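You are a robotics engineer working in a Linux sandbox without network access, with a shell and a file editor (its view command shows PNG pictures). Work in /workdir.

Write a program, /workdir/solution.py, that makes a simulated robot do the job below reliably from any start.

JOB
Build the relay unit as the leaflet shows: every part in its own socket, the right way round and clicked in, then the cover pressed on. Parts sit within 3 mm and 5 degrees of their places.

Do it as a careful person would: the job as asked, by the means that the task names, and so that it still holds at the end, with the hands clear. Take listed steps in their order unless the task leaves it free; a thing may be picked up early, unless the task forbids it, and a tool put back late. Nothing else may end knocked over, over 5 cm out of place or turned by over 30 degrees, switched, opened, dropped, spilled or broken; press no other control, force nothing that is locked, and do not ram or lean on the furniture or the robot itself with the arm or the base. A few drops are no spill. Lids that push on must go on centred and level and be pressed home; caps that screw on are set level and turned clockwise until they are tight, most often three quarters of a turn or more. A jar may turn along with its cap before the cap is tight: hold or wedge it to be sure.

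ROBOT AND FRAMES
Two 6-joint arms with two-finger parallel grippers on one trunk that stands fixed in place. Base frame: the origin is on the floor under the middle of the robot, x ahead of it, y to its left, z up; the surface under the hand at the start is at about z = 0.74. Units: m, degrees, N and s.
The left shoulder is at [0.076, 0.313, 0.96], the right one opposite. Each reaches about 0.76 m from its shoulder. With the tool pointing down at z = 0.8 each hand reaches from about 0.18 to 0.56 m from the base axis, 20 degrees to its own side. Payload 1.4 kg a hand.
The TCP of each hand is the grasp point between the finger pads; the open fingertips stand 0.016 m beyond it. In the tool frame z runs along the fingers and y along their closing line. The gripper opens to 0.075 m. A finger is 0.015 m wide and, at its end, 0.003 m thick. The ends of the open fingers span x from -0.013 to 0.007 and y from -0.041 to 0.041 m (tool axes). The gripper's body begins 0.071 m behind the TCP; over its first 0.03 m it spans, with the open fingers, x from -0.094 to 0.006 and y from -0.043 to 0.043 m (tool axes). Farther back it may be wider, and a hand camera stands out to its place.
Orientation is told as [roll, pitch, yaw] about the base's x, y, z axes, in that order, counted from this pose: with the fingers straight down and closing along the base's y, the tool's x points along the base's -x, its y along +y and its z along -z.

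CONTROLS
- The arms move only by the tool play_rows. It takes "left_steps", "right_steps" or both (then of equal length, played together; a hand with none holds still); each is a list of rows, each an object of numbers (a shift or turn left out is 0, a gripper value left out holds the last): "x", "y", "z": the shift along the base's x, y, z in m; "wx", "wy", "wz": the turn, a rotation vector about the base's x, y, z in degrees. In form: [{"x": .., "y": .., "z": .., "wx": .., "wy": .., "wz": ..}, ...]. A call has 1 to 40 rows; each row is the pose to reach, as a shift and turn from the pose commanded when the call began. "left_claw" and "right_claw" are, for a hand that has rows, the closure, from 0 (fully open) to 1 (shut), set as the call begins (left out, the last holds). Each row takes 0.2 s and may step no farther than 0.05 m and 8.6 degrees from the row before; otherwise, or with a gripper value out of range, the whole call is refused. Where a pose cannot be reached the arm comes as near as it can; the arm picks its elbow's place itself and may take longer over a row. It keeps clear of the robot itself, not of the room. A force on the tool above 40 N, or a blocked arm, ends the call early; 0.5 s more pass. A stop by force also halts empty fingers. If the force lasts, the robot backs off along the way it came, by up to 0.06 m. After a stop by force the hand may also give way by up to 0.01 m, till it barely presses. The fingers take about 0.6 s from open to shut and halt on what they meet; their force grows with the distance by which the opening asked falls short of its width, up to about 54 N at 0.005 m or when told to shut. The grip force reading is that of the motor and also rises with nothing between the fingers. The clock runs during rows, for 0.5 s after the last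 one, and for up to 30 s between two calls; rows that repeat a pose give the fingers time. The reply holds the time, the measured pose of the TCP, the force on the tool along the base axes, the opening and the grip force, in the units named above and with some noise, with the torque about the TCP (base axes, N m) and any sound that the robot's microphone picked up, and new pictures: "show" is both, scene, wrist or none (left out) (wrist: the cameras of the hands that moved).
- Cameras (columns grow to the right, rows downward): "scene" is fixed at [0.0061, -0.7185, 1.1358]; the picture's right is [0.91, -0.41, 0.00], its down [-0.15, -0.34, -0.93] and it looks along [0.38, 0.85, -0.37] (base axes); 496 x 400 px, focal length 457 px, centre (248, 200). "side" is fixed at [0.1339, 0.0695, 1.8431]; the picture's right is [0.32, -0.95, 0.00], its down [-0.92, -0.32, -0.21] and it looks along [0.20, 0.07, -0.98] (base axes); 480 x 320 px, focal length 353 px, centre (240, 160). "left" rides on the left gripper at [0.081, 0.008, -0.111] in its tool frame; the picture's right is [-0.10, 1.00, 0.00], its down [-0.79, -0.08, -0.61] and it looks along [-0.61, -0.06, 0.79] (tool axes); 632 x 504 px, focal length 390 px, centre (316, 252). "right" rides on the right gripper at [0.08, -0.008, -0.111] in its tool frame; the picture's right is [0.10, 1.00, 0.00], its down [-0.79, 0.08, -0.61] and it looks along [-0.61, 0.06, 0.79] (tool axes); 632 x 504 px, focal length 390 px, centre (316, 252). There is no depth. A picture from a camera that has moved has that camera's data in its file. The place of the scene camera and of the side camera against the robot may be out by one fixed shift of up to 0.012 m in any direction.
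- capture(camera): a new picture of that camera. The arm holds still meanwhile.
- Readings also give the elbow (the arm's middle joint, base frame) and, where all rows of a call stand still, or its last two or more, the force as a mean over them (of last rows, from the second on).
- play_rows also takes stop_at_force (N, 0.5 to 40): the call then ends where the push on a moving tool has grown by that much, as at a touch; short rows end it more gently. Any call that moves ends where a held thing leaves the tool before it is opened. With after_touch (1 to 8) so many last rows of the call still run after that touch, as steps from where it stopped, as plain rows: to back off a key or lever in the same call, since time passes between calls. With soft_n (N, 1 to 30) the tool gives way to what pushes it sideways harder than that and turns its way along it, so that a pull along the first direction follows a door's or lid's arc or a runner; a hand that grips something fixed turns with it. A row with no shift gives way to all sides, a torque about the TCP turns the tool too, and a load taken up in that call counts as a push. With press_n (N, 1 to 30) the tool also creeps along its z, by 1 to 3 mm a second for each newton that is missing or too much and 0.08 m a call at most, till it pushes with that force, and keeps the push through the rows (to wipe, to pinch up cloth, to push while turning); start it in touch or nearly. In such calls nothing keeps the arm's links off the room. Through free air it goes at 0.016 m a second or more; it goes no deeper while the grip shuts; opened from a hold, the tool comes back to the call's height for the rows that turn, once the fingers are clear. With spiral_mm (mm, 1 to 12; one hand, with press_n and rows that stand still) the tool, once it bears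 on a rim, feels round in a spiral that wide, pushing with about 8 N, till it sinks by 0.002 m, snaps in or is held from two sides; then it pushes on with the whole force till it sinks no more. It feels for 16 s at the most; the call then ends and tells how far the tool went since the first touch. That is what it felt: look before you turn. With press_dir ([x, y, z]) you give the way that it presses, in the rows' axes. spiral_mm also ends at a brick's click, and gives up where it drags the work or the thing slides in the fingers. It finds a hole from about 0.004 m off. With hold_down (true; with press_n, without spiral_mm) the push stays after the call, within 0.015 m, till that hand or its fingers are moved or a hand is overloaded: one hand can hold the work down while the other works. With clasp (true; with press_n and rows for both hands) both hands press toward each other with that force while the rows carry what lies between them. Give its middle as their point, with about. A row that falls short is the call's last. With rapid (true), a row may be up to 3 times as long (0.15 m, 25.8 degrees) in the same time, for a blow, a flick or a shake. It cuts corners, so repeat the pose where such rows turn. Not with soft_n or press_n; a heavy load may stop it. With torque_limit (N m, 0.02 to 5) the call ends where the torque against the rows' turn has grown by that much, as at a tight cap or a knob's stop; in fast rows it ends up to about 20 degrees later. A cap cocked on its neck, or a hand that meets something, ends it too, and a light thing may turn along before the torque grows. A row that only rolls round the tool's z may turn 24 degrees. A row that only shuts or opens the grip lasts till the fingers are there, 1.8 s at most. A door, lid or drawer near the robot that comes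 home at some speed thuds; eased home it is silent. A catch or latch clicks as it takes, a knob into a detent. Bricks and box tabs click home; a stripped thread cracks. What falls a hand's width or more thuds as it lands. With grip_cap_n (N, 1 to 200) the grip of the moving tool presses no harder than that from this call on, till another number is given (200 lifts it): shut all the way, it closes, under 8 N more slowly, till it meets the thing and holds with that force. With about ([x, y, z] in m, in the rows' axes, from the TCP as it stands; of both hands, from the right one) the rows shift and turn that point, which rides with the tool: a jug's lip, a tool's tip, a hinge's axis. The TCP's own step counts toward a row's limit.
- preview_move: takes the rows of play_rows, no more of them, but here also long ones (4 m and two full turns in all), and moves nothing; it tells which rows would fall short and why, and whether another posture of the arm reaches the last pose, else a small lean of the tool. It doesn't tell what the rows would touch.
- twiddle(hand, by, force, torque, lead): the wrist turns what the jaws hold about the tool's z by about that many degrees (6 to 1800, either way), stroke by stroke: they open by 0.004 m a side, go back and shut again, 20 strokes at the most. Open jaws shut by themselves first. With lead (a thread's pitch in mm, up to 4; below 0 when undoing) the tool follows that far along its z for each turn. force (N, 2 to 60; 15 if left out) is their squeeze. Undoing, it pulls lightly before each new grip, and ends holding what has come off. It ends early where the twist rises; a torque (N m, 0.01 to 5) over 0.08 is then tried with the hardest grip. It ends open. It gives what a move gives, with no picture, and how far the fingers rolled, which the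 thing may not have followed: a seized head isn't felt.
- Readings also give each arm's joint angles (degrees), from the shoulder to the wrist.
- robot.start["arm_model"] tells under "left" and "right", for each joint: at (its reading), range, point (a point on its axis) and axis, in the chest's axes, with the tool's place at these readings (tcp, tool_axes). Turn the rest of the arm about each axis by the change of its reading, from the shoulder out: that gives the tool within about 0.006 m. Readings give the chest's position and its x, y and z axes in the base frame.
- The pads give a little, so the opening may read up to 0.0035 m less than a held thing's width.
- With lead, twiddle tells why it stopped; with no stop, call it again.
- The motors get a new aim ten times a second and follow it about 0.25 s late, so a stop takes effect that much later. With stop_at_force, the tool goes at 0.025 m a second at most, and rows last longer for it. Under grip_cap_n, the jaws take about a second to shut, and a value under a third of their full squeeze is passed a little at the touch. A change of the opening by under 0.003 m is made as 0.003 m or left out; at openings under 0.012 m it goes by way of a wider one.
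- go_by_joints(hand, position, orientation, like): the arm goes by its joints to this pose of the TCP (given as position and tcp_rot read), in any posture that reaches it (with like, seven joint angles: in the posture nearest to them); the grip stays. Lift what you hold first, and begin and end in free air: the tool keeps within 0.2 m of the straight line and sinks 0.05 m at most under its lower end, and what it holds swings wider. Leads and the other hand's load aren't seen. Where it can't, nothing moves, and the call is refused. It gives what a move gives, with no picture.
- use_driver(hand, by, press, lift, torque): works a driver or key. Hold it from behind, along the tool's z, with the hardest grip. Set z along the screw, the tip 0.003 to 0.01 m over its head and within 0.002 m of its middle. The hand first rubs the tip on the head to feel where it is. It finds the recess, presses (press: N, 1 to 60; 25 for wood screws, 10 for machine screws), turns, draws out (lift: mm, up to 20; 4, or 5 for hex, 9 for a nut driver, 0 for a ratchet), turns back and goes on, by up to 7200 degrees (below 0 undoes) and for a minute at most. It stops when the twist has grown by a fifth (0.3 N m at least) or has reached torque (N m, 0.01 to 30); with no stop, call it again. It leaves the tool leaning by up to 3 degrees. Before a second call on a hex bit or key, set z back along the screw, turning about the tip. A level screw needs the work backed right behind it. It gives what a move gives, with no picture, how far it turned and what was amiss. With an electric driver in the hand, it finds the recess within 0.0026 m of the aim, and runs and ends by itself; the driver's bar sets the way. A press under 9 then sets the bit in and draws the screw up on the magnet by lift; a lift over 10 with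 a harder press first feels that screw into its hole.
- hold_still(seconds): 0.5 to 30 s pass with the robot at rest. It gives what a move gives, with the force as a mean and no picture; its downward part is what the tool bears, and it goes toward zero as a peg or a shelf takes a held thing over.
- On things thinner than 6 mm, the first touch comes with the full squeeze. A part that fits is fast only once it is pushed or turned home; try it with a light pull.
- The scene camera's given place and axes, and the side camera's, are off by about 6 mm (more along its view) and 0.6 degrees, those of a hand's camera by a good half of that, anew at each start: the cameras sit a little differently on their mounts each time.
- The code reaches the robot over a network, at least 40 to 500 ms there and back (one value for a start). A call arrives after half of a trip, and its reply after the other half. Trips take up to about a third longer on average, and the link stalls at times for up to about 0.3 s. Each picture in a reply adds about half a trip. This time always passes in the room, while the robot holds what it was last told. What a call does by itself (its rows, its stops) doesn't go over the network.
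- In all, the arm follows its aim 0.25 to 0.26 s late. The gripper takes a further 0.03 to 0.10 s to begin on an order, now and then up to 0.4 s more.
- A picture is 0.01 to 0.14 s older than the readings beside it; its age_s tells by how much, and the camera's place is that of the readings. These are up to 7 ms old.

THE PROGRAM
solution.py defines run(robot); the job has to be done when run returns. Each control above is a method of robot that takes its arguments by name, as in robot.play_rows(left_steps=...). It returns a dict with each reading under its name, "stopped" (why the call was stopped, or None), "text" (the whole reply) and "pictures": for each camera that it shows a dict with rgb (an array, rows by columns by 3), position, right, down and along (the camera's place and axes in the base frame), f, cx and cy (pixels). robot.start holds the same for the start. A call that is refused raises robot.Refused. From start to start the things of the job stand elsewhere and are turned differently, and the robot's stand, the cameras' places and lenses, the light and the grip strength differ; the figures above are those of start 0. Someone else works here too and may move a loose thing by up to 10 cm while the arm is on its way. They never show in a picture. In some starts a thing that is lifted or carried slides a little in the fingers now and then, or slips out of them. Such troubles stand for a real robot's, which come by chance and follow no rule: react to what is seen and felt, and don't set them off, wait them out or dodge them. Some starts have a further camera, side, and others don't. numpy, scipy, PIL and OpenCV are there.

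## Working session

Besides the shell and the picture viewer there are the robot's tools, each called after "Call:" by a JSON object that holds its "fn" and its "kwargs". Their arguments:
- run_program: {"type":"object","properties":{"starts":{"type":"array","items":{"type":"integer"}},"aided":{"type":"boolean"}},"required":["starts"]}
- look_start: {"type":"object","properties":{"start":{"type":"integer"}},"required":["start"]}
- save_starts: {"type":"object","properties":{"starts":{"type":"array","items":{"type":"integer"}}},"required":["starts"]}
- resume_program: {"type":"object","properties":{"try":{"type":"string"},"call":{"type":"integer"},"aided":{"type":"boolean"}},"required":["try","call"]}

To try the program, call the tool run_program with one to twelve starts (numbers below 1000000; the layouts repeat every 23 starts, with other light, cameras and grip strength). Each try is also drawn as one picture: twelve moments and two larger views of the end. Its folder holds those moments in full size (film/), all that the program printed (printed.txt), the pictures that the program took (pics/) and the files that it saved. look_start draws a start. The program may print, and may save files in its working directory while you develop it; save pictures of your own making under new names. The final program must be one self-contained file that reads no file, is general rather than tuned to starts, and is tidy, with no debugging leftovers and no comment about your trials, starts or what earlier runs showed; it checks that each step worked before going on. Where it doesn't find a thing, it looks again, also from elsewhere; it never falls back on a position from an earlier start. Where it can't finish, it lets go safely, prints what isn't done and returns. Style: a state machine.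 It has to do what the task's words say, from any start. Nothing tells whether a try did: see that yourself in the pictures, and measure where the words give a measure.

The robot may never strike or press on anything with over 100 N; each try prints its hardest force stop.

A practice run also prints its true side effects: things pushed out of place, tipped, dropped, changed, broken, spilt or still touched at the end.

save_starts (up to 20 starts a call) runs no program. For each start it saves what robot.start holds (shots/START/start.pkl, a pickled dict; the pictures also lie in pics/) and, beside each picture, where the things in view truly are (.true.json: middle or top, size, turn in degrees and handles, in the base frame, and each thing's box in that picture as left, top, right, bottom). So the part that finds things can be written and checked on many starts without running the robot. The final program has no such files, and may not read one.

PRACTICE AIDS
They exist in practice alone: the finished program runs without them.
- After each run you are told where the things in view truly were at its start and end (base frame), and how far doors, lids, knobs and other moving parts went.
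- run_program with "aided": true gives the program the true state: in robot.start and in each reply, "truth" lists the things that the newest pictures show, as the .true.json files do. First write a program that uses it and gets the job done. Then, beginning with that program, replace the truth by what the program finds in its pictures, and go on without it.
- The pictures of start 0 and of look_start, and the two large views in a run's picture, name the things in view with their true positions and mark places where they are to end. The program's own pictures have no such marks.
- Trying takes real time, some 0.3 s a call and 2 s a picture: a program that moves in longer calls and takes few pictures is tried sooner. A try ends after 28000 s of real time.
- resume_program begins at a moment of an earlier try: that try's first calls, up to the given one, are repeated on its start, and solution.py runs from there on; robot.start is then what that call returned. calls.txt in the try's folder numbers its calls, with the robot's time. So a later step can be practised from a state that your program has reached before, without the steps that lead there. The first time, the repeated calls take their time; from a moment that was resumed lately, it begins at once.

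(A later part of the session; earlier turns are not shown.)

View /workdir/view/a.png

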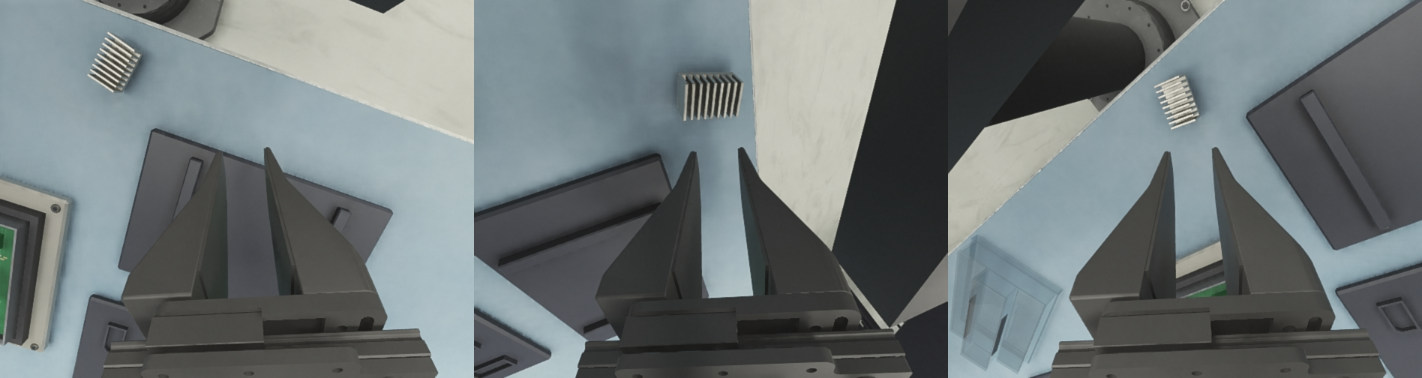

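```bash
cd /workdir; wc -l src/*.py; cat src/h_scene.py
```

```text
   116 src/a_base.py
   151 src/b_shape.py
   245 src/c_models.py
   267 src/d_fit.py
   174 src/e_arm.py
   135 src/f_bench.py
   180 src/g_parts.py
   339 src/h_scene.py
   228 src/i_reach.py
   371 src/j_plan.py
   189 src/k_rig.py
   182 src/l_hand.py
   440 src/m_job.py
  3017 total
from g_parts import *

# ----------------------------------------------------------------------------- what is where


BENCH = [box(3000, 3000, TABLE - 200, TABLE)]
TRUNK = [box(360, 890, 835, 920, 4), box(90, 90, 895, 1000, 60, 300), box(90, 90, 895, 1000, 60, -300)]
FURNITURE = BENCH + TRUNK


def turned(kind, pose, rot):
    """A thing's pose after a turn about its middle."""
    middle = carry(pose, kind.shape.middle)
    return frame(rot, middle - rot @ middle) @ pose


def levelled(kind, pose, stands):
    """The nearest pose in which a thing lies flat, in one of some ways."""
    up = max((pose[:3, :3] @ RESTING[stand][2, :3] for stand in stands), key=lambda up: up[2])
    return turned(kind, pose, turn(unit(np.cross(up, UP)) * math.acos(min(1, up[2]))))


class Thing:
    def __init__(self, kind, pose):
        self.kind, self.pose = kind, pose
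        self.in_hand = False

    @property
    def middle(self):
        return carry(self.pose, self.kind.shape.middle)

    def solids(self):
        return [solid.at(self.pose) for solid in self.kind.solids]


class Part(Thing):
    """A small part, with all the guesses that may still explain it."""

    def __init__(self, guesses):
        super().__init__(None, None)
        self.settle(guesses)

    def settle(self, guesses):
        self.guesses = []
        for guess in sorted(guesses, key=lambda guess: -guess.score):
            if all(not guess.same(other) for other in self.guesses):
                self.guesses.append(guess)
        best = self.guesses[0]
        self.guesses = [guess for guess in self.guesses[:6] if guess.score > best.score - 900]
        self.kind, self.pose = best.kind, best.pose
        self.lead = min([best.score - guess.score for guess in self.guesses[1:]], default=900)
        self.mistakable = any(guess.kind is not best.kind and guess.score > best.score - 200 for guess in self.guesses)
        self.plausible = best.quality > 0.6 and best.latest > (230 if best.kind is SINK else 0)


def balance(view):
    """Set a view's colour gain from the mat in it; tell whether it showed enough of the mat."""
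    colours = view.smooth[::4, ::4][view.free()[::4, ::4] > 0]
    red, green, blue = colours.T
    colours = colours[(blue > 1.08 * red) & (blue < 1.7 * red) & (green > 100)]
    if len(colours) > 1500:
        gain = np.median(colours, 0) / MAT
        view.gain = gain / math.sqrt(gain.mean())
    return len(colours) > 1500


class Scene:
    """The fixtures on the bench and the loose things, as far as they are known."""

    TRAYS = ((LEFT_TRAY, 70, 283), (RIGHT_TRAY, 65, -278))

    def __init__(self):
        self.calibration = Calibration()
        self.fixtures, self.things, self.last_seen, self.hints, self.mat = {}, [], {}, [], None
        self.kinds = SMALL_KINDS

    def everything(self, but=()):
        return [thing for thing in [*self.fixtures.values(), *self.things] if thing not in but]

    def shapes(self, but=()):
        return [(thing.kind.shape, thing.pose) for thing in self.everything(but)]

    def shapes_near(self, thing):
        """Those that may hide some of a thing."""
        return [(other.kind.shape, other.pose) for other in self.everything([thing]) if other.kind is not LEAFLET
                and np.linalg.norm(other.middle - thing.middle) < max(thing.kind.radius, other.kind.radius * thing.in_hand) + 30]

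    def solids(self, but=()):
        return [solid for thing in self.everything(but) for solid in thing.solids()]

    def forget(self, thing):
        self.last_seen[thing.kind.colour or thing.kind] = thing.middle
        self.things = [other for other in self.things if other is not thing]

    def expect(self, kinds):
        """Note which kinds are still loose; a part that was taken for any other gets its next best guess."""
        self.kinds = [kind for kind in SMALL_KINDS if kind in kinds]
        for part in [thing for thing in self.things if thing.kind.small and thing.kind not in kinds]:
            guesses = [guess for guess in part.guesses if guess.kind in kinds]
            if guesses:
                part.settle(guesses)
            else:
                self.forget(part)

    def floors(self, points):
        """Height of what a part would lie on at each point."""
        heights = np.arange(TABLE + 60, TABLE - 0.1, -0.5)
        lines = (points[:, None] * (1, 1, 0) + heights[:, None] * UP).reshape(-1, 1, 3)
        solids = BENCH + self.solids([thing for thing in self.things if thing.kind.small])
        return heights[(clearance(lines, 0.0, solids, 1.0).reshape(len(points), -1) < 0.01).argmax(1)]

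    def floor(self, point):
        return self.floors(point[None])[0]

    def place_views(self, views):
        for view in views:
            view.tool = self.calibration.true_pose(view.hand, view.joints)
            view.pose = view.tool @ inverse(view.mount)

    def recalibrate(self, views):
        self.calibration.solve()
        self.place_views(views)
        for name, pose in self.calibration.marks.items():
            self.fixtures[name].pose = pose

    def sight(self, view, name, mm, tries):
        """Find a fixture in a view, if enough of it is there, and note it for the calibration."""
        fixture = self.fixtures[name]
        shape, pose = fixture.kind.shape, fixture.pose
        if self.calibration.has_seen(name, view) or share_seen(view, shape, pose) < 0.55:
            return
        fit = fit_widely(shape, pose, view, mm, mm / 4, 0.8, tries)
        if fit.quality > (0.77 if fixture.kind is NEST else 0.7) and fit.count > 100:
            self.calibration.sight(name, view, fit)

    def add_fixture(self, kind, pose):
        self.calibration.add_mark(kind.name, pose)
        self.fixtures[kind.name] = Thing(kind, self.calibration.marks[kind.name])

    def find_nest(self, views, hand):
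        """Find the nest in one hand's views and get a first calibration of that arm from it."""
        own, known = [view for view in views if view.hand == hand], self.fixtures.get("nest")
        near, radius = (known.pose[:3, 3], 70) if known else ((480, 40, TABLE), 200)
        hints = [(*search_mosaic(mosaic([view]), NEST.shape, near, radius, range(-106, -73, 4)), view) for view in own]
        for pose, _, view in sorted(hints, key=lambda hint: -hint[1])[:8]:
            fit = fit_widely(NEST.shape, pose, view, 8, 2, 0.8, 8)
            if fit.quality > 0.77 and share_seen(view, NEST.shape, fit.pose) > 0.5:
                if not known:
                    self.add_fixture(NEST, fit.pose)
                self.calibration.sight("nest", view, fit)
                self.recalibrate(views)
                for other in own:
                    self.sight(other, "nest", 4, 3)
                    self.recalibrate(views)
                return True
        return False

    def find_fixtures(self, views):
        """Find the trays, the board's rest, the leaflet and the mat's outline, and calibrate on them."""
        nest, plan = self.fixtures["nest"].pose, mosaic(views)
        for kind, x, y in self.TRAYS:
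            pose, score = search_mosaic(plan, kind.shape, (nest[0, 3] + x, nest[1, 3] + y, TABLE), 80, range(-120, -59, 3))
            if score > 0.45:
                self.add_fixture(kind, pose)
        for view in views:
            for name in self.calibration.marks:
                self.sight(view, name, 3, 2)
            self.recalibrate(views)
        self.find_rest(views)
        plan = mosaic(views, TABLE)
        leaflet = find_leaflet(plan, nest)
        if leaflet is None:
            leaflet = shift(nest[0, 3] + 185, nest[1, 3], TABLE) @ spin(2, -90)
        self.fixtures["leaflet"] = Thing(LEAFLET, leaflet)
        grey, u, v = grey_and_tint(plan.smooth)
        level, a, b = grey_and_tint(MAT)
        matte = (np.hypot(u / grey - a / level, v / grey - b / level) < 0.07) & (grey > 0.7 * level) & plan.covered
        self.mat = cv2.convexHull(plan.ground(largest_patch(matte, 5), TABLE)[:, :2].astype(np.float32))

    def find_rest(self, views):
        near = carry(shift(*self.fixtures["nest"].pose[:2, 3]), (-129, 277, TABLE))
        pose, score = search_mosaic(mosaic(views), REST.shape, near, 80, range(-120, -59, 3))
        if score > 0.35:
            self.fixtures["rest"] = Thing(REST, pose)

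    def replace(self, kind, pose):
        """Note where the only thing of a kind now is (None: unknown)."""
        self.things = [thing for thing in self.things if thing.kind is not kind]
        if pose is not None:
            self.things.append(Thing(kind, pose))
            return self.things[-1]

    def find_board(self, views):
        plan = mosaic(views, TABLE + 16)
        patch = largest_patch(cv2.blur(greenness(plan.smooth), (11, 11)) > 6, 15)
        if len(patch) > 500:
            near = plan.ground(patch.mean(0), TABLE + 16)
            pose, _ = search_mosaic(plan, BOARD.shape, near, 50, range(0, 360, 5), greenness)
            for view in sorted(views, key=lambda view: -share_seen(view, BOARD.shape, pose))[:4]:
                for way in (pose, pose @ spin(2, 180)):
                    fit = fit_widely(BOARD.shape, way, view, 6, 4, 0.8, 5)
                    if fit.quality > 0.75:
                        return self.replace(BOARD, fit.pose)
        return self.replace(BOARD, None)

    def find_cover(self, views):
        """Look for two thin dark lines side by side."""
        others = self.shapes([thing for thing in self.things if thing.kind is COVER])
        best = Fit(None, None, 0.72, [])
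        for pose in strip_pairs(views, others, self.mat):
            for view in sorted(views, key=lambda view: -strips_shown(view, pose))[:2]:
                fit = fit_pose(COVER.shape, pose, [view], (10, 5, 3, 2), pose, stiffness((8, 4, 1.5), (0.5, 0.5, 4)), blind=2)
                if fit.quality > best.quality and fit.count > 40:
                    best = fit
            if best.quality > 0.8:
                break
        return self.replace(COVER, best.pose)

    def on_mat(self, point):
        """How far inside the mat's outline a point lies."""
        return cv2.pointPolygonTest(self.mat, (float(point[0]), float(point[1])), True)

    def blobs(self, view, but=()):
        """Patches of a part's colour that no known thing explains, as (area, colour, point on the bench)."""
        small = view.shrunk(2)
        paints = expected_paints(small, self.shapes(but), (0, 0, *small.size))
        rgb, names = small.smooth / small.gain, list(PAINT)
        hidden = widen((paints == -2) | (paints == names.index("paper")), 3)
        masks = {}
        for colour in ("orange", "blue", "red", "yellow", "green"):
            similar = np.nonzero(likeness(list(PAINT.values()), colour) > 0.02)[0]
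            masks[colour] = (likeness(rgb, colour) > 0.55) & ~widen(np.isin(paints, similar), 3) & ~hidden
        grey = cv2.cvtColor(view.smooth, cv2.COLOR_RGB2GRAY)
        ripple = cv2.resize(np.abs(grey - cv2.GaussianBlur(grey, (0, 0), 1.5)), paints.shape[::-1], interpolation=cv2.INTER_AREA)
        hidden |= widen(np.isin(paints, [names.index("frame"), names.index("finger")]), 2)
        plain = ~widen(np.any(list(masks.values()), 0) | hidden, 2) & ~widen(cv2.Laplacian(paints.astype(np.float32), -1) != 0, 1)
        masks["fin"] = cv2.blur(((ripple > 3) & plain & (likeness(rgb, "metal") > 0.3)).astype(np.float32), (7, 7)) > 0.5
        found = []
        for colour, mask in masks.items():
            _, _, stats, centres = cv2.connectedComponentsWithStats(cv2.morphologyEx(mask.astype(np.uint8), cv2.MORPH_CLOSE, None))
            for (*_, pixels), centre in zip(stats[1:], centres[1:]):
                point = small.ground(centre, TABLE + 10)
                distance = np.linalg.norm(point - view.pose[:3, 3])
                area = pixels * (carry(inverse(view.pose), point)[2] / small.focal) ** 2
                if 35 < area < 2500 and pixels > 8 and distance < 650 and self.on_mat(point) > (5 if colour == "fin" else -15):
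                    found.append((area, colour, point))
        return found

    def evidence(self, view, middle, radius, but):
        return Evidence(view, middle, radius, self.shapes(but))

    def identify(self, view, colour, point, closely, but=()):
        """The guesses that may explain a patch of colour."""
        kinds = [kind for kind in self.kinds if kind.colour == colour or (kind.colour, colour) == ("orange", "yellow")]
        if not kinds:
            return []
        pixel = view.project(point)
        floor = self.floor(view.ground(pixel, self.floor(point) + 8))
        evidence = self.evidence(view, view.ground(pixel, floor + 8), max(kind.radius for kind in kinds), but)
        if not evidence.valid or evidence.shown < 0.9 or (colour == "fin" and evidence.odd > 0.15):
            return []
        guesses = []
        for kind in kinds:
            for pose in lying_poses(kind, evidence, floor, closely):
                guess = Guess(kind, pose, about_middle(kind, pose, (8, 8, 3), (8, 8, 15)))
                guesses.append(guess.follow(view, evidence, 0.1, False))
        return guesses

    def find_parts(self, view, centre, radius, closely):
        """Add the parts that a view shows round a point and that aren't known yet; other patches are kept as hints."""
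        tried, patches = [], self.blobs(view)
        while True:
            blobs = [(area, colour, point) for area, colour, point in patches
                     if np.linalg.norm((point - centre)[:2]) < radius
                     and all(colour != old or np.linalg.norm(point - place) > 10 for old, place in tried)]
            if not blobs:
                break
            _, colour, point = max(blobs, key=lambda blob: blob[0] * (0.05 if blob[1] == "fin" else 1))
            tried.append((colour, point))
            guesses = self.identify(view, colour, point, closely)
            if guesses:
                part = Part(guesses)
                if part.plausible and all(np.linalg.norm(part.middle - other.middle) > 9 for other in self.things):
                    self.rest(part, view)
                    self.things.append(part)
                    patches = self.blobs(view)
        self.hints += [(colour, point) for _, colour, point in patches if colour != "fin"]
        known = [(thing.kind.colour, thing.middle) for thing in self.things if thing.kind.small]
        self.hints = [(colour, point) for colour, point in self.hints
                      if all(colour != other or np.linalg.norm(point - place) > 25 for other, place in known)]

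    def hint(self, colour):
        """Take out the latest hint at a part of some colour, along with those near it; None if there is none."""
        latest = next((point for other, point in reversed(self.hints) if other == colour), None)
        self.hints = [(other, point) for other, point in self.hints if other != colour or np.linalg.norm(point - latest) > 30]
        return latest

    def review(self, part, view):
        """Weigh a part's guesses by one more view, along with new ones if they fit it badly."""
        evidence = self.evidence(view, part.middle, part.kind.radius, [part])
        if evidence.valid:
            earlier, middle = part.guesses[0].score, part.middle
            part.settle([guess.follow(view, evidence, 1.5, True) for guess in part.guesses])
            if part.guesses[0].quality < 0.8:
                fresh = self.identify(view, part.kind.colour, middle, True, [part])
                for guess in fresh:
                    guess.score += earlier - 60
                part.settle(part.guesses + fresh)
            self.rest(part, view)

    def in_sight(self, thing, view):
        """Whether no other known thing stands between a camera and a thing."""
        line = thing.middle + unit(view.pose[:3, 3] - thing.middle) * np.linspace(6, 120, 40)[:, None]
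        return clearance(line[None], 0.0, self.solids([thing]), 5.0)[0] > 1.5

    def refresh(self, view):
        """Forget the loose parts that a view ought to show and doesn't, or that were doubtful, and add those that are new."""
        for thing in [thing for thing in self.things if thing.kind.small and not thing.in_hand]:
            if np.linalg.norm(thing.middle - view.pose[:3, 3]) < 330 and self.in_sight(thing, view):
                evidence = self.evidence(view, thing.middle, thing.kind.radius, [thing])
                if evidence.valid and evidence.shown > 0.9:
                    score, pose = evidence.slide(thing.kind.shape, thing.pose)
                    if score < -150 or apart(pose, thing.pose)[0] > 6 or thing.guesses[0].score < 200:
                        trace("gone", view, thing.kind.shape, thing.pose, score)  # dev
                        self.forget(thing)
        self.find_parts(view, view.pose[:3, 3], 300, False)

    def rest(self, thing, view):
        """Lay a thing flat, if it nearly lies so, and move a part along a view's ray toward what it must lie on."""
        flat = levelled(thing.kind, thing.pose, thing.kind.stands)
        if apart(flat, thing.pose)[1] < (6 if thing.kind.small else 1.5):
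            thing.pose = flat
        if thing.kind.small and thing.pose[2, 2] < 0.95:
            points, ray = carry(thing.pose, thing.kind.skin), thing.middle - view.pose[:3, 3]
            lowest = points[:, 2].min()
            rise = min(self.floors(points[points[:, 2] < lowest + 2]) - lowest, key=lambda rise: abs(rise - 1))
            height_doubt = ray[2] * np.linalg.norm(ray) / (500 * thing.kind.radius)
            if -2.5 < rise < 4:
                thing.pose = shift(*ray * rise / ray[2] * height_doubt ** 2 / (height_doubt ** 2 + 1.4)) @ thing.pose
```

```bash
cd /workdir; cat src/g_parts.py; cat src/m_job.py
```

```text
from f_bench import *

# ----------------------------------------------------------------------------- recognising the small parts

EDGE_WORTH = 60.0
# For paints without a colour: least and most brightness, play in tint (fixed and by brightness), weight.
NEUTRAL = {"black": (0, 78, 14, 0.0, 0.6), "white": (115, 300, 4, 0.11, 0.5), "metal": (50, 300, 4, 0.2, 0.3),
           "fin": (70, 300, 4, 0.16, 0.4), "shade": (0, 170, 6, 0.16, 0.4)}


def soft(x):
    return 0.5 + 0.5 * np.tanh(x / 2)


def grey_and_tint(rgb):
    """Brightness and the two components of colour."""
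    red, green, blue = np.moveaxis(np.asarray(rgb, np.float32), -1, 0)
    return (red + green + blue) / 3, (2 * red - green - blue) * 0.408, (green - blue) * 0.707


def likeness(rgb, paint):
    """How much colours look like a paint in some light, from 0 to 1; glare makes paints pale, but pale blue is the mat."""
    grey, u, v = grey_and_tint(rgb)
    if paint in NEUTRAL:
        low, high, play, share, _ = NEUTRAL[paint]
        tint = (u * u + v * v) / (play + share * grey) ** 2
        return soft((grey - low + 20) / 10) * soft((high - grey) / 10) * np.exp(-0.5 * tint)
    level, a, b = grey_and_tint(PAINT[paint])
    size = math.hypot(a, b)
    along, across = (u * a + v * b) / size, (v * a - u * b) / size
    if paint == "orange":
        across = across - np.clip(across, 0, 0.55 * soft((grey - 150) / 8) * np.abs(along))
    palest = 8 + 0.3 * grey * (size / level if paint in ("blue", "navy") else min(size / level, 0.6))
    return np.exp(-0.5 * (across / (4 + 0.17 * np.abs(along))) ** 2) * soft((along - palest) / 4)


def expected_paints(view, things, window):
    """Number in PAINT of the paint that known things show at each pixel: -1 for none, -2 behind a blocker."""
    back, names = inverse(view.pose), list(PAINT)
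    table = [names.index(paint) for shape, _ in things for paint in shape.paints]
    table += [-2] * sum(len(shape.paints) for shape, _ in view.blockers) + [-1]
    return np.array(table)[view.draw([(shape, back @ pose) for shape, pose in things] + view.blockers, window, 1)]


def widen(mask, by):
    return cv2.dilate(mask.astype(np.uint8), np.ones((2 * by + 1, 2 * by + 1), np.uint8)) > 0


class Evidence:
    """For each pixel round a spot of a view: how much more it looks like a paint than like the known things there."""

    def __init__(self, view, middle, radius, things):
        distance = np.linalg.norm(middle - view.pose[:3, 3])
        self.view = view = view.shrunk(max(1, round(view.focal * radius / distance / 30)))
        self.area = (view.focal / max(carry(inverse(view.pose), middle)[2], 30.0)) ** 2
        self.spot, reach = view.project(middle), 1.7 * radius * math.sqrt(self.area) + 3
        low, high = np.clip([self.spot - reach, self.spot + reach], 0, view.size).astype(int)
        self.window, self.maps = (*low, *high), {}
        self.valid = (high - low > reach).all()
        if not self.valid:
            return
        self.rgb = view.smooth[low[1]:high[1], low[0]:high[0]] / view.gain.astype(np.float32)
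        paints = expected_paints(view, things, self.window)
        self.free = ~widen(paints == -2, 1)
        rows, columns = np.indices(paints.shape)
        outside = np.hypot(columns + low[0] - self.spot[0], rows + low[1] - self.spot[1]) > 0.62 * reach
        self.usual = np.zeros(paints.shape, np.float32)
        self.shown = (self.free & ~outside).sum() / (math.pi * (0.62 * reach) ** 2)
        self.odd = ((paints == -1) & outside & (self.rgb[..., 2] < 1.1 * self.rgb[..., 0])).sum() / outside.sum()
        for paint in np.unique(paints[self.free]):
            own = (paints == paint) & self.free
            samples, near = self.rgb[own & outside], widen(own, 2)
            if len(samples) < 5:
                samples = np.array([MAT if paint < 0 else list(PAINT.values())[paint]], np.float32)
            self.usual[near] = np.maximum(self.usual[near], self.alike(self.rgb[near], samples[::len(samples) // 24 + 1] + 1))

    @staticmethod
    def alike(colours, samples):
        """How well colours pass for the samples, in the same light or in a shadow."""
        dots, powers = colours @ samples.T, (samples ** 2).sum(1)
        scale = np.clip(dots / powers, 0.6, 1.08)
        gaps = (colours ** 2).sum(1, keepdims=True) - 2 * scale * dots + scale ** 2 * powers
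        return np.minimum(1, 3 * (np.exp(-0.5 * gaps / 6 ** 2) * np.minimum(scale, 1) ** 3).mean(1))

    def of(self, paint):
        if paint == "mirror":
            return np.maximum(np.maximum(self.of("metal"), self.of("red") - 0.7), -0.5 * self.free)
        if paint not in self.maps:
            weight = NEUTRAL[paint][-1] if paint in NEUTRAL else 0.6
            self.maps[paint] = (np.log((weight * likeness(self.rgb, paint) + 0.03) / (self.usual + 0.03)) - 0.4) * self.free
        return self.maps[paint]

    def layers(self, shape, pose, fine):
        """The shape's paints, and for each the share of every pixel that it covers."""
        paints = list(dict.fromkeys(shape.paints))
        faces = self.view.draw([(shape, inverse(self.view.pose) @ pose)], self.window, fine)
        table = np.eye(len(paints) + 1, len(paints), dtype=np.float32)[[paints.index(p) for p in shape.paints] + [-1]]
        return paints, cv2.resize(table[faces], self.free.shape[::-1], interpolation=cv2.INTER_AREA)

    def score(self, shape, pose):
        """Evidence for a shape at a pose, in square mm."""
        paints, layers = self.layers(shape, pose, 2)
        return sum((self.of(paint) * layers[..., i]).sum() for i, paint in enumerate(paints)) / self.area

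    def slide(self, shape, pose):
        """The best score over level shifts of a shape, and the pose that has it."""
        paints, layers = self.layers(shape, pose, 1)
        left, top, width, height = cv2.boundingRect((layers.sum(2) > 0).astype(np.uint8))
        if width == 0:
            return -1e9, pose
        field = np.dstack([self.of(paint) for paint in paints]).astype(np.float32)
        scores = cv2.matchTemplate(field, layers[top:top + height, left:left + width], cv2.TM_CCORR)
        _, score, _, spot = cv2.minMaxLoc(scores)
        middle = carry(pose, shape.middle)
        moved = self.view.ground(self.view.project(middle) + spot - (left, top), middle[2])
        return score / self.area, shift(*moved - middle) @ pose


def distinct(tried, count, degrees):
    """The best few of some (score, pose) pairs that differ in their turn."""
    kept = []
    for score, pose in sorted(tried, key=lambda pair: -pair[0]):
        if len(kept) < count and all(apart(pose, other)[1] > degrees for _, other in kept):
            kept.append((score, pose))
    return kept


def lying_poses(kind, evidence, floor, closely):
    """The likeliest ways in which a part lies at the evidence's spot; closely, it may also lean on something."""
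    shape = kind.shape

    def attempt(rot):
        middle = evidence.view.ground(evidence.spot, floor - ((shape.points - shape.middle) @ rot[2]).min())
        return evidence.slide(shape, frame(rot, middle - rot @ shape.middle))

    def climb(best, axes, degrees):
        steps = [spin(axis, sign * degrees)[:3, :3] for axis in axes for sign in (-1, 1)]
        return max([best] + [attempt(step @ best[1][:3, :3]) for step in steps], key=lambda pair: pair[0])

    turns = [(spin(2, yaw) @ face)[:3, :3] for number, face in enumerate(RESTING[:6 if len(kind.twins) == 1 else 4])
             for yaw in range(0, 360 // (len(kind.twins) if number < 2 else 1), 20)]
    flat = [climb(pair, [2], 7) for pair in distinct(map(attempt, turns), 12 if closely else 3, 25)]
    if not closely:
        return [pose for _, pose in flat]
    leaning = [max([attempt(pose[:3, :3] @ spin(axis, angle)[:3, :3]) for axis in range(3) if abs(pose[2, axis]) < 0.5
                    for angle in (-35, -18, 18, 35)], key=lambda pair: pair[0]) for _, pose in flat]
    leaning = [climb(climb(pair, range(3), 9), range(3), 5) for pair in distinct(leaning, 6, 20)]
    return [pose for _, pose in distinct(flat, 6, 20) + distinct(leaning, 5, 20)]


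def about_middle(kind, pose, mm, degrees):
    """Covariance of a pose whose middle and turn are known to these deviations along and about the base's axes."""
    level = step_map(shift(*-carry(pose, kind.shape.middle)) @ pose)
    return level @ np.linalg.inv(stiffness(mm, degrees)) @ level.T


class Guess:
    """One way of explaining a part: its kind, its pose with covariance, and its evidence from the views so far."""

    def __init__(self, kind, pose, doubt):
        self.kind, self.pose, self.doubt = kind, pose, doubt
        self.score, self.latest, self.quality = 0.0, 0.0, 0.0

    def same(self, other):
        return self.kind is other.kind and any(apart(self.pose @ twin, other.pose)[1] < 15 for twin in self.kind.twins)

    def follow(self, view, evidence, error, slide):
        """Take in a view whose camera is known to error mm."""
        shape = self.kind.shape
        doubt = self.doubt + about_middle(self.kind, self.pose, error, 0.4 * error)
        starts = [self.pose, evidence.slide(shape, self.pose)[1]] if slide else [self.pose]
        starts = starts[:1] if apart(starts[0], starts[-1])[0] < 1.5 else starts
        fits = [fit_pose(shape, start, [view], (6, 3, 2), self.pose, np.linalg.inv(doubt)) for start in starts]
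        scores = [evidence.score(shape, fit.pose) + EDGE_WORTH * self.kind.radius * (fit.quality - 0.7) for fit in fits]
        fit = fits[int(np.argmax(scores))]
        self.pose, self.quality, self.latest = fit.pose, fit.quality, max(scores)
        self.score += self.latest
        self.doubt = np.linalg.inv(np.linalg.inv(doubt) + fit.info / 4)
        return self

from l_hand import *

# ----------------------------------------------------------------------------- the job

BOARD_SEAT, COVER_SEAT = shift(z=23.8), shift(z=0.2)
PATIENCE = 150
# How far beyond its seat, as the camera sees it, a thing is aimed after each push that fails.
BIASES = (0.0, 0.0, 1.5, -1.5, 3.0, -3.0)
# Direction from the shoulder, reach, height over the bench and outward lean of the hand for each survey picture.
SURVEY = [(25, 260, 220, 0), (-5, 260, 220, 0), (-45, 260, 220, 0), (-30, 420, 190, 8), (-5, 420, 190, 8),
          (15, 420, 190, 8), (10, 260, 220, 0)]


class Step:
    """One line of the leaflet: a kind of thing and its seat, which for the board is in the nest and else on the board."""

    def __init__(self, kind, place):
        self.kind, self.place = kind, place
        self.failures, self.bias = [], np.zeros(3)
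        self.troubles = self.misses = self.detours = self.searches = 0


def leaflet_steps():
    return ([Step(BOARD, BOARD_SEAT)]
            + [Step(RELAYS[colour], shift(x, 0, 1.2)) for colour, x in zip(RELAY_COLOURS, COLUMNS)]
            + [Step(FUSES[colour], shift(x, 39, 1.2)) for colour, x in zip(FUSE_COLOURS, COLUMNS)]
            + [Step(BLOCK, shift(x, -42, 1.2)) for x in COLUMNS]
            + [Step(SINK, shift(0, -41, 1.2)), Step(RADIO, shift(0, 39, 1.2)), Step(COVER, COVER_SEAT)])


class Job:
    """A state machine: each state is a method that returns the next one."""

    def __init__(self, robot):
        self.scene = Scene()
        self.rig = Hands(robot, self.scene)
        self.arms = self.rig.arms
        self.steps, self.patience = leaflet_steps(), PATIENCE
        self.base = self.thing = self.plan = self.origin = None

    def work(self):
        state = self.survey
        while state and self.patience > -20:
            self.patience -= 1
            try:
                state = state()
            except (Trouble, ValueError) as trouble:
                print(f"{state.__name__}: {trouble}")
                state = self.recover
        print("Not done: " + ", ".join(step.kind.name for step in self.steps) if self.steps else "The relay unit is built.")

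    # ---- helpers

    @property
    def step(self):
        return self.steps[0]

    @property
    def seat(self):
        return moved(self.base.pose @ self.step.place, self.step.bias)

    @property
    def holder(self):
        return next((arm for arm in self.arms.values() if arm.held), None)

    def misfit(self, thing):
        """How far a thing's foot is beside its seat at the worst corner, and how high over it."""
        corners = np.array([(x, y, 0) for x in (-1, 1) for y in (-1, 1)]) * (thing.kind.shape.high - thing.kind.shape.low) / 2
        misses = [carry(inverse(self.seat @ twin) @ thing.pose, corners) - corners for twin in thing.kind.twins]
        return min((np.abs(miss[:, :2]).max(), miss[:, 2].mean()) for miss in misses)

    def candidates(self):
        return [thing for thing in self.scene.things if thing.kind is self.step.kind]

    def planner(self, thing, care=1.0):
        return Planner(self.scene, self.arms, thing, self.base.pose @ self.step.place, self.step, care)

    def plan_for(self, thing):
        """The plan for a thing where it lies; if there is none, one with narrower margins after the pick."""
        picks = self.planner(thing).picks(thing.pose)
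        plans = (self.planner(thing, care).plan(picks) for care in (1.0, 0.6, 0.3))
        return next((plan for plan in plans if plan.arm), Plan())

    def fit_base(self, view):
        self.rig.fit_thing(self.base, view, 2.0, 0.5, 0.65)
        if self.step.kind is not BOARD:
            self.scene.fixtures["nest"].pose = self.base.pose @ inverse(BOARD_SEAT)

    def sight_seat(self, arm):
        """Find the held thing and its seat in one picture; the board hides its seat from the hand that holds it."""
        view = self.rig.look(arm)
        self.rig.fit_held(arm, view, 0.7, 2.0)
        self.fit_base(self.rig.side_view(arm, self.thing) if self.step.kind is BOARD else view)

    def lift(self, arm, by):
        self.rig.line(arm, arm.within_reach(moved(arm.tool, by)), 7)

    # ---- states

    def survey(self):
        views = []
        for arm in (self.arms["right"], self.arms["left"]):
            self.rig.set_opening(arm, 0)
            for azimuth, reach, height, tilt in SURVEY:
                foot = shift(*shoulder(arm.name)[:2], TABLE + height) @ spin(2, azimuth * SIDE[arm.name])
                self.rig.travel(arm, foot @ shift(reach) @ spin(1, 180 - tilt))
                views.append(self.rig.look(arm))
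        if not all(self.scene.find_nest(views, name) for name in SIDE):
            raise Trouble("the nest was not found")
        self.scene.find_fixtures(views)
        self.scene.find_board(views)
        self.scene.find_cover(views)
        for radius, view in itertools.product((250, 450), sorted(views, key=lambda view: view.pose[2, 3])):
            self.scene.find_parts(view, view.pose[:3, 3], radius, False)
        self.base = self.scene.fixtures["nest"]
        return self.choose

    def choose(self):
        if not self.steps or self.patience < 0:
            return self.finish
        things = self.candidates()
        if not things:
< truncated lines 303-318 >
...    if not thing.kind.small:
            self.rig.fit_thing(thing, view, 4, 3)
            scene.rest(thing, view)
            scene.things.append(thing)
            return self.pick
        scene.find_parts(view, thing.middle, 25, True)
        found = [part for part in scene.things if np.linalg.norm(part.middle - thing.middle) < 25 and part.kind is thing.kind]
        scene.refresh(view)
        if not found:
            return self.choose
        self.thing = part = min(found, key=lambda part: np.linalg.norm(part.middle - thing.middle))
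        eyes = [view.pose[:3, 3]]
        trace("first", view, part.kind.shape, part.pose, part.lead, part.guesses[0].quality)  # dev
        say("first", part.lead, part.guesses[0].quality, part.pose[2, :3], part.middle)  # dev
        while len(eyes) < 4 and (part.lead < 200 or part.guesses[0].quality < 0.8):
            view = self.rig.view_of(part.middle, 170, eyes)
            eyes.append(view.pose[:3, 3])
            scene.review(part, view)
            trace("review", view, part.kind.shape, part.pose, part.lead, part.guesses[0].quality)  # dev
            say("review", part.lead, part.guesses[0].quality, part.pose[2, :3])  # dev
        return self.pick if part.plausible and part.kind is thing.kind else self.choose

    def pick(self):
        thing, rig, planner = self.thing, self.rig, self.planner(self.thing)
        plan, twist, lying = self.plan_for(thing), np.eye(4), None
        if plan.cost > planner.detour_cost():
            rough = planner.rough_pick(thing.pose)
            if plan.cost > rough.cost:
                plan, twist, lying = rough, inverse(thing.pose) @ rough.pose, thing.pose
        if not plan.arm:
            return self.drag
        arm, grasp = plan.arm, plan.grasp
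        goal = thing.pose @ twist @ grasp.pose
        back = way_out(goal)
        say("plan", arm.name, plan.state, plan.cost, "tilt", 180 - slant(goal), "grasp", grasp.cost, grasp.width, apart(twist, np.eye(4))[1])  # dev

        def locate():
            view = rig.look(arm)
            rig.fit_thing(thing, view, (2, 2, 1), (1.5, 1.5, 3))
            self.scene.rest(thing, view)
            return thing.pose @ twist @ grasp.pose

        rig.set_opening(arm, planner.pick_costs(arm, thing.pose @ twist, grasp[None], lying)[1][0])
        height = 14 if thing.kind.small else 24
        rig.travel(arm, moved(goal, (height + 16) * back))
        goal = rig.close_in(arm, locate(), locate, back, height, 1.0)
        low = gripper_points(goal[None], arm.opening)[0, :, 2].min() - carry(thing.pose, thing.kind.skin)[:, 2].min()
        touch_down = 2.5 * (low < 1.5)
        rig.line(arm, shift(z=-touch_down) @ goal, 3, 0.0 if touch_down else 0.8)
        for _ in range(2):
            say("down", carry(arm.tool, TIP) - carry(goal, TIP), touch_down)  # dev
            if touch_down or np.linalg.norm(carry(arm.tool, TIP) - carry(goal, TIP)) < 1.6:
                break
            rig.approach(arm, goal, back)
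        self.origin = thing.pose = thing.pose @ twist
        rig.take(arm, thing, grasp, 4.5)
        self.step.misses = 0
        self.lift(arm, 30 * back)
        return self.hold

    def drag(self):
        """Rake a part that can't be taken where it lies to a better place."""
        thing, rig = self.thing, self.rig
        plan = self.planner(thing).drag(thing.pose) if thing.kind.small else None
        if plan is None:
            raise Trouble(f"there is no way to take the {thing.kind.name}")
        arm, goal, pull = plan
        offset = goal[:3, 3] - thing.middle
        above = UP * (carry(thing.pose, thing.kind.skin)[:, 2].max() + 6 - carry(goal, TIP)[2])
        say("drag", arm.name, "tilt", 180 - slant(goal), pull, carry(goal, TIP) - thing.middle, arm.angles(goal))  # dev

        def locate():
            view = rig.look(arm)
            rig.fit_thing(thing, view, (2, 2, 1), (1.5, 1.5, 3))
            self.scene.rest(thing, view)
            return frame(goal[:3, :3], thing.middle + offset)

        rig.set_opening(arm, 0)
        rig.travel(arm, moved(goal, above + 18 * UP))
        start = locate()
        for _ in range(2):
            rig.line(arm, moved(start, above), 4, 0.8)
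        rig.line(arm, start, 4, 0.0)
        self.step.failures.append((arm.name, start))
        rig.rake(arm, start, pull, 1.5 if above[2] > 10 else 4.0)
        say("dragged", arm.force, carry(arm.tool, TIP) - carry(start, TIP))  # dev
        self.scene.hints.append((thing.kind.colour, thing.middle))
        thing.pose = moved(thing.pose, 0.8 * (carry(arm.tool, TIP) - carry(start, TIP)) * (1, 1, 0))
        self.lift(arm, 35 * UP)
        return self.choose

    def hold(self):
        """See how the thing sits in the fingers, and decide what to do with it."""
        arm, thing, planner = self.holder, self.thing, self.planner(self.thing, 0.2)
        quality = self.rig.fit_held(arm, self.rig.look(arm), 2.0, 6.0)
        if thing.kind.small and (quality < 0.55 or arm.opening > arm.grasp.width + 0.7 or thing.lead < 100 - 50 * self.step.detours):
            return self.put_aside
        self.plan = planner.plan([(arm, arm.grasp[None], np.zeros(1))])
        say("plan", arm.name, self.plan.state, self.plan.cost, planner.least_cost())  # dev
        if not self.plan.arm or self.patience < 0 or self.plan.cost > planner.detour_cost():
            return self.put_aside
        return {"insert": self.insert, "hand over": self.hand_over, "set down": self.set_down}[self.plan.state]

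    def hand_over(self):
        """Pass the thing to the other hand; a part that the other hand can't take is laid down, to be looked at anew."""
        thing, rig, plan = self.thing, self.rig, self.plan
        giver, taker, offset = plan.arm, rig.other(plan.arm), np.eye(4)

        def locate():
            nonlocal offset
            offset = rig.fit_meeting(giver, taker, offset)
            thing.pose = inverse(offset) @ thing.pose
            return thing.pose @ plan.taker.pose

        rig.travel(giver, plan.pose @ giver.grasp.pose)
        goal = thing.pose @ plan.taker.pose
        back = -goal[:3, 2]
        rig.set_opening(taker, plan.taker.opened(9))
        rig.travel(taker, moved(goal, 50 * back))
        waiting = taker.tool
        try:
            goal = locate()
            for height in (22, 0):
                goal = rig.close_in(taker, goal, locate, back, height, 1.0)
                if np.linalg.norm(carry(goal, TIP) + height * back - carry(taker.tool, TIP)) > 5:
                    raise Trouble("the hands did not meet")
            rig.take(taker, thing, plan.taker, 1.0)
        except Trouble as trouble:
            say("TROUBLE", rig.robot.n, "meeting", trouble)  # dev
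            rig.set_opening(taker, plan.taker.opened(9))
            rig.line(taker, waiting, 8)
            if not thing.kind.small or giver.emptied:
                raise
            print(f"hand_over: {trouble}")
            return self.put_aside
        self.step.misses = 0
        rig.let_go(giver, 8)
        rig.line(giver, giver.tool @ shift(z=-50), 8)
        rig.travel(giver, giver.home)
        return self.hold

    def set_down(self):
        rig, plan, arm = self.rig, self.plan, self.plan.arm
        back = way_out(plan.pose @ arm.grasp.pose)
        self.step.detours += 0.5
        rig.travel(arm, moved(plan.pose @ arm.grasp.pose, 30 * UP))
        rig.fit_held(arm, rig.look(arm), 1.0, 3.0)
        rig.approach(arm, moved(plan.pose @ arm.grasp.pose, 10 * UP), UP)
        rig.line(arm, moved(plan.pose @ arm.grasp.pose, -3 * UP), 3, 0.0)
        rig.let_go(arm, 14)
        self.lift(arm, 35 * back)
        return self.choose

    def insert(self):
        """Lower the held thing onto its seat, until it stands in the middle of it."""
        thing, rig, arm, kind = self.thing, self.rig, self.plan.arm, self.thing.kind
        twin = min(kind.twins, key=lambda twin: apart(self.seat @ twin, self.plan.pose)[1])

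        def locate():
            self.sight_seat(arm)
            return self.seat @ twin @ arm.grasp.pose

        rig.travel(arm, moved(self.seat @ twin @ arm.grasp.pose, (kind.depth + 22) * UP))
        sight = unit((thing.middle - (arm.tool @ inverse(arm.mount))[:3, 3]) * (1, 1, 0))
        self.step.bias = BIASES[self.step.misses % len(BIASES)] * sight
        if kind is BOARD:
            rig.view_of(self.seat[:3, 3], 230)
        goal = locate()
        for attempt in range(5):
            goal = rig.close_in(arm, goal, locate, UP, kind.depth + 6, 0.6)
            rig.line(arm, moved(goal, -2 * UP), 3, 0.0)
            goal = locate()
            beside, height = self.misfit(thing)
            say("lowered", step_to(self.seat @ twin, thing.pose) / STEP_UNITS, beside, arm.force, rig.clicks)  # dev
            tolerance = (0.9 if kind.small else 2.0) + 0.2 * attempt
            if rig.clicks or beside < tolerance + 2 * (height < kind.depth - 2.5):
                return self.push
        raise Trouble(f"the {kind.name} did not find its seat")

    def push(self):
        """Press the thing in, lightly at first and harder only if it has found its way."""
        thing, rig, arm, step = self.thing, self.rig, self.plan.arm, self.step
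        rig.lean(arm, thing.pose[:3, 3], 9)
        self.sight_seat(arm)
        beside, height = self.misfit(thing)
        say("leant", step_to(self.seat, thing.pose) / STEP_UNITS, arm.force)  # dev
        found = beside < 4 and height < thing.kind.catch + 2.7
        for newtons in (17, 23, 29):
            if found and thing.kind is not BOARD and (not rig.clicks or thing.kind is COVER):
                rig.lean(arm, thing.pose[:3, 3], newtons)
                say("pushed", newtons, arm.force, rig.clicks)  # dev
        if rig.clicks or (found and thing.kind is BOARD):
            return self.release
        rig.lean(arm, thing.pose[:3, 3], 0)
        step.misses += 1
        if step.misses % 2 == 0:
            raise Trouble(f"the {thing.kind.name} did not go in")
        self.lift(arm, 22 * UP)
        return self.hold

    def release(self):
        """Let go of the seated thing, which is now a piece of the unit; the board, which doesn't click, is looked at."""
        thing, rig, arm = self.thing, self.rig, self.plan.arm
        rig.clicks = 0
        rig.lean(arm, thing.pose[:3, 3], 0)
        rig.let_go(arm, 6)
        if thing.kind is BOARD:
            self.lift(arm, 30 * UP)
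            self.fit_base(rig.side_view(arm, thing))
            self.step.bias = np.zeros(3)
            say("seated", step_to(self.seat, thing.pose) / STEP_UNITS)  # dev
            if max(self.misfit(thing)) > 2.2:
                raise Trouble("the board does not lie in the nest")
            self.base = thing
        else:
            self.base.kind = self.base.kind.joined(thing.kind, self.step.place)
            self.scene.things.remove(thing)
        self.steps, self.patience = self.steps[1:], PATIENCE
        self.scene.expect([step.kind for step in self.steps])
        if thing.kind is not BOARD:
            self.lift(arm, 30 * UP)
        return self.choose

    def search(self):
        """Look for the present step's thing: where it was last, at hints and parts of its colour, and all over the mat."""
        kind, scene, step = self.step.kind, self.scene, self.step
        last = scene.last_seen.get(kind.colour or kind, scene.fixtures["nest"].middle)
        alike = [thing for thing in scene.things if kind.small and thing.kind.colour == kind.colour]
        grid = [np.array((x, y, TABLE)) for x in range(290 - 65 * (step.searches % 2), 800, 130)
                for y in range(-480 - 45 * (step.searches % 4), 601, 180) if scene.on_mat((x, y)) > -30]
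        spots = [last, last] + [thing.middle for thing in alike] + sorted(grid, key=lambda spot: np.linalg.norm(spot - last))
        views, followed = [], []
        while spots:
            hint = scene.hint(kind.colour) if len(followed) < 12 else None
            if hint is not None and sum(np.linalg.norm(hint - old) < 40 for old in followed) < 3:
                followed.append(hint)
                spots.insert(0, hint)
            spot = np.r_[spots.pop(0)[:2], TABLE]
            try:
                views.append(self.rig.view_of(spot, 230 if kind.small else 330, [view.pose[:3, 3] for view in views[-2:]]))
            except Trouble:
                continue
            for thing in [thing for thing in alike if np.linalg.norm(thing.middle - spot) < 30]:
                scene.forget(thing)
            if kind.small:
                scene.find_parts(views[-1], spot, 110, True)
            else:
                (scene.find_board if kind is BOARD else scene.find_cover)(views[-3:])
            scene.refresh(views[-1])
            if self.candidates():
                return self.choose
        step.searches += 1
        self.patience -= PATIENCE // 4
        raise Trouble(f"no {kind.name} is in sight")

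    def recover(self):
        """Get the hands clear after a trouble, and go on from what they hold."""
        rig = self.rig
        if self.holder and rig.clicks:
            return self.release
        for arm in self.arms.values():
            if arm.held and arm.emptied:
                self.scene.forget(arm.held)
                arm.held = None
            if not arm.held and arm.shut and arm.opening > 0.6:
                rig.set_opening(arm, min(OPEN, arm.opening + 10))
            if arm.tool[2, 3] < TABLE + 90:
                if self.steps:
                    self.step.failures.append((arm.name, arm.tool))
                rig.lean(arm, arm.tool[:3, 3], 0)
                self.lift(arm, 35 * UP + (15 * (arm.tool[0, 3] < 350), 0, 0))
        if self.holder:
            self.step.troubles += 1
            return self.hold if self.step.troubles % 3 else self.put_aside
        if self.base is None:
            self.patience -= PATIENCE // 3
            return self.survey if self.patience > 0 else self.finish
        return self.choose

    def put_aside(self):
        """Lay the held thing down: a part on a free spot, however it sits in the fingers, a big thing where it was."""
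        rig, thing, arm = self.rig, self.thing, self.holder
        if not thing.kind.small:
            self.plan = Plan(0, arm, arm.grasp, "set down", self.origin)
            return self.set_down
        spot = min(self.planner(thing).free_spots(), key=lambda spot: abs(np.linalg.norm(spot - shoulder(arm.name)) - 440))
        x, y, _ = spot - shoulder(arm.name)
        goal = shift(*spot) @ spin(2, math.degrees(math.atan2(y, x))) @ spin(1, 180) @ shift(*-TIP)
        self.step.detours += 1
        rig.travel(arm, moved(goal, 55 * UP))
        rig.line(arm, moved(goal, -6 * UP), 5, 0.0)
        rig.let_go(arm, 20)
        self.lift(arm, 45 * UP)
        self.scene.forget(thing)
        return self.choose

    def finish(self):
        for arm in self.arms.values():
            self.rig.travel(arm, arm.home)


def run(robot):
    Job(robot).work()
```

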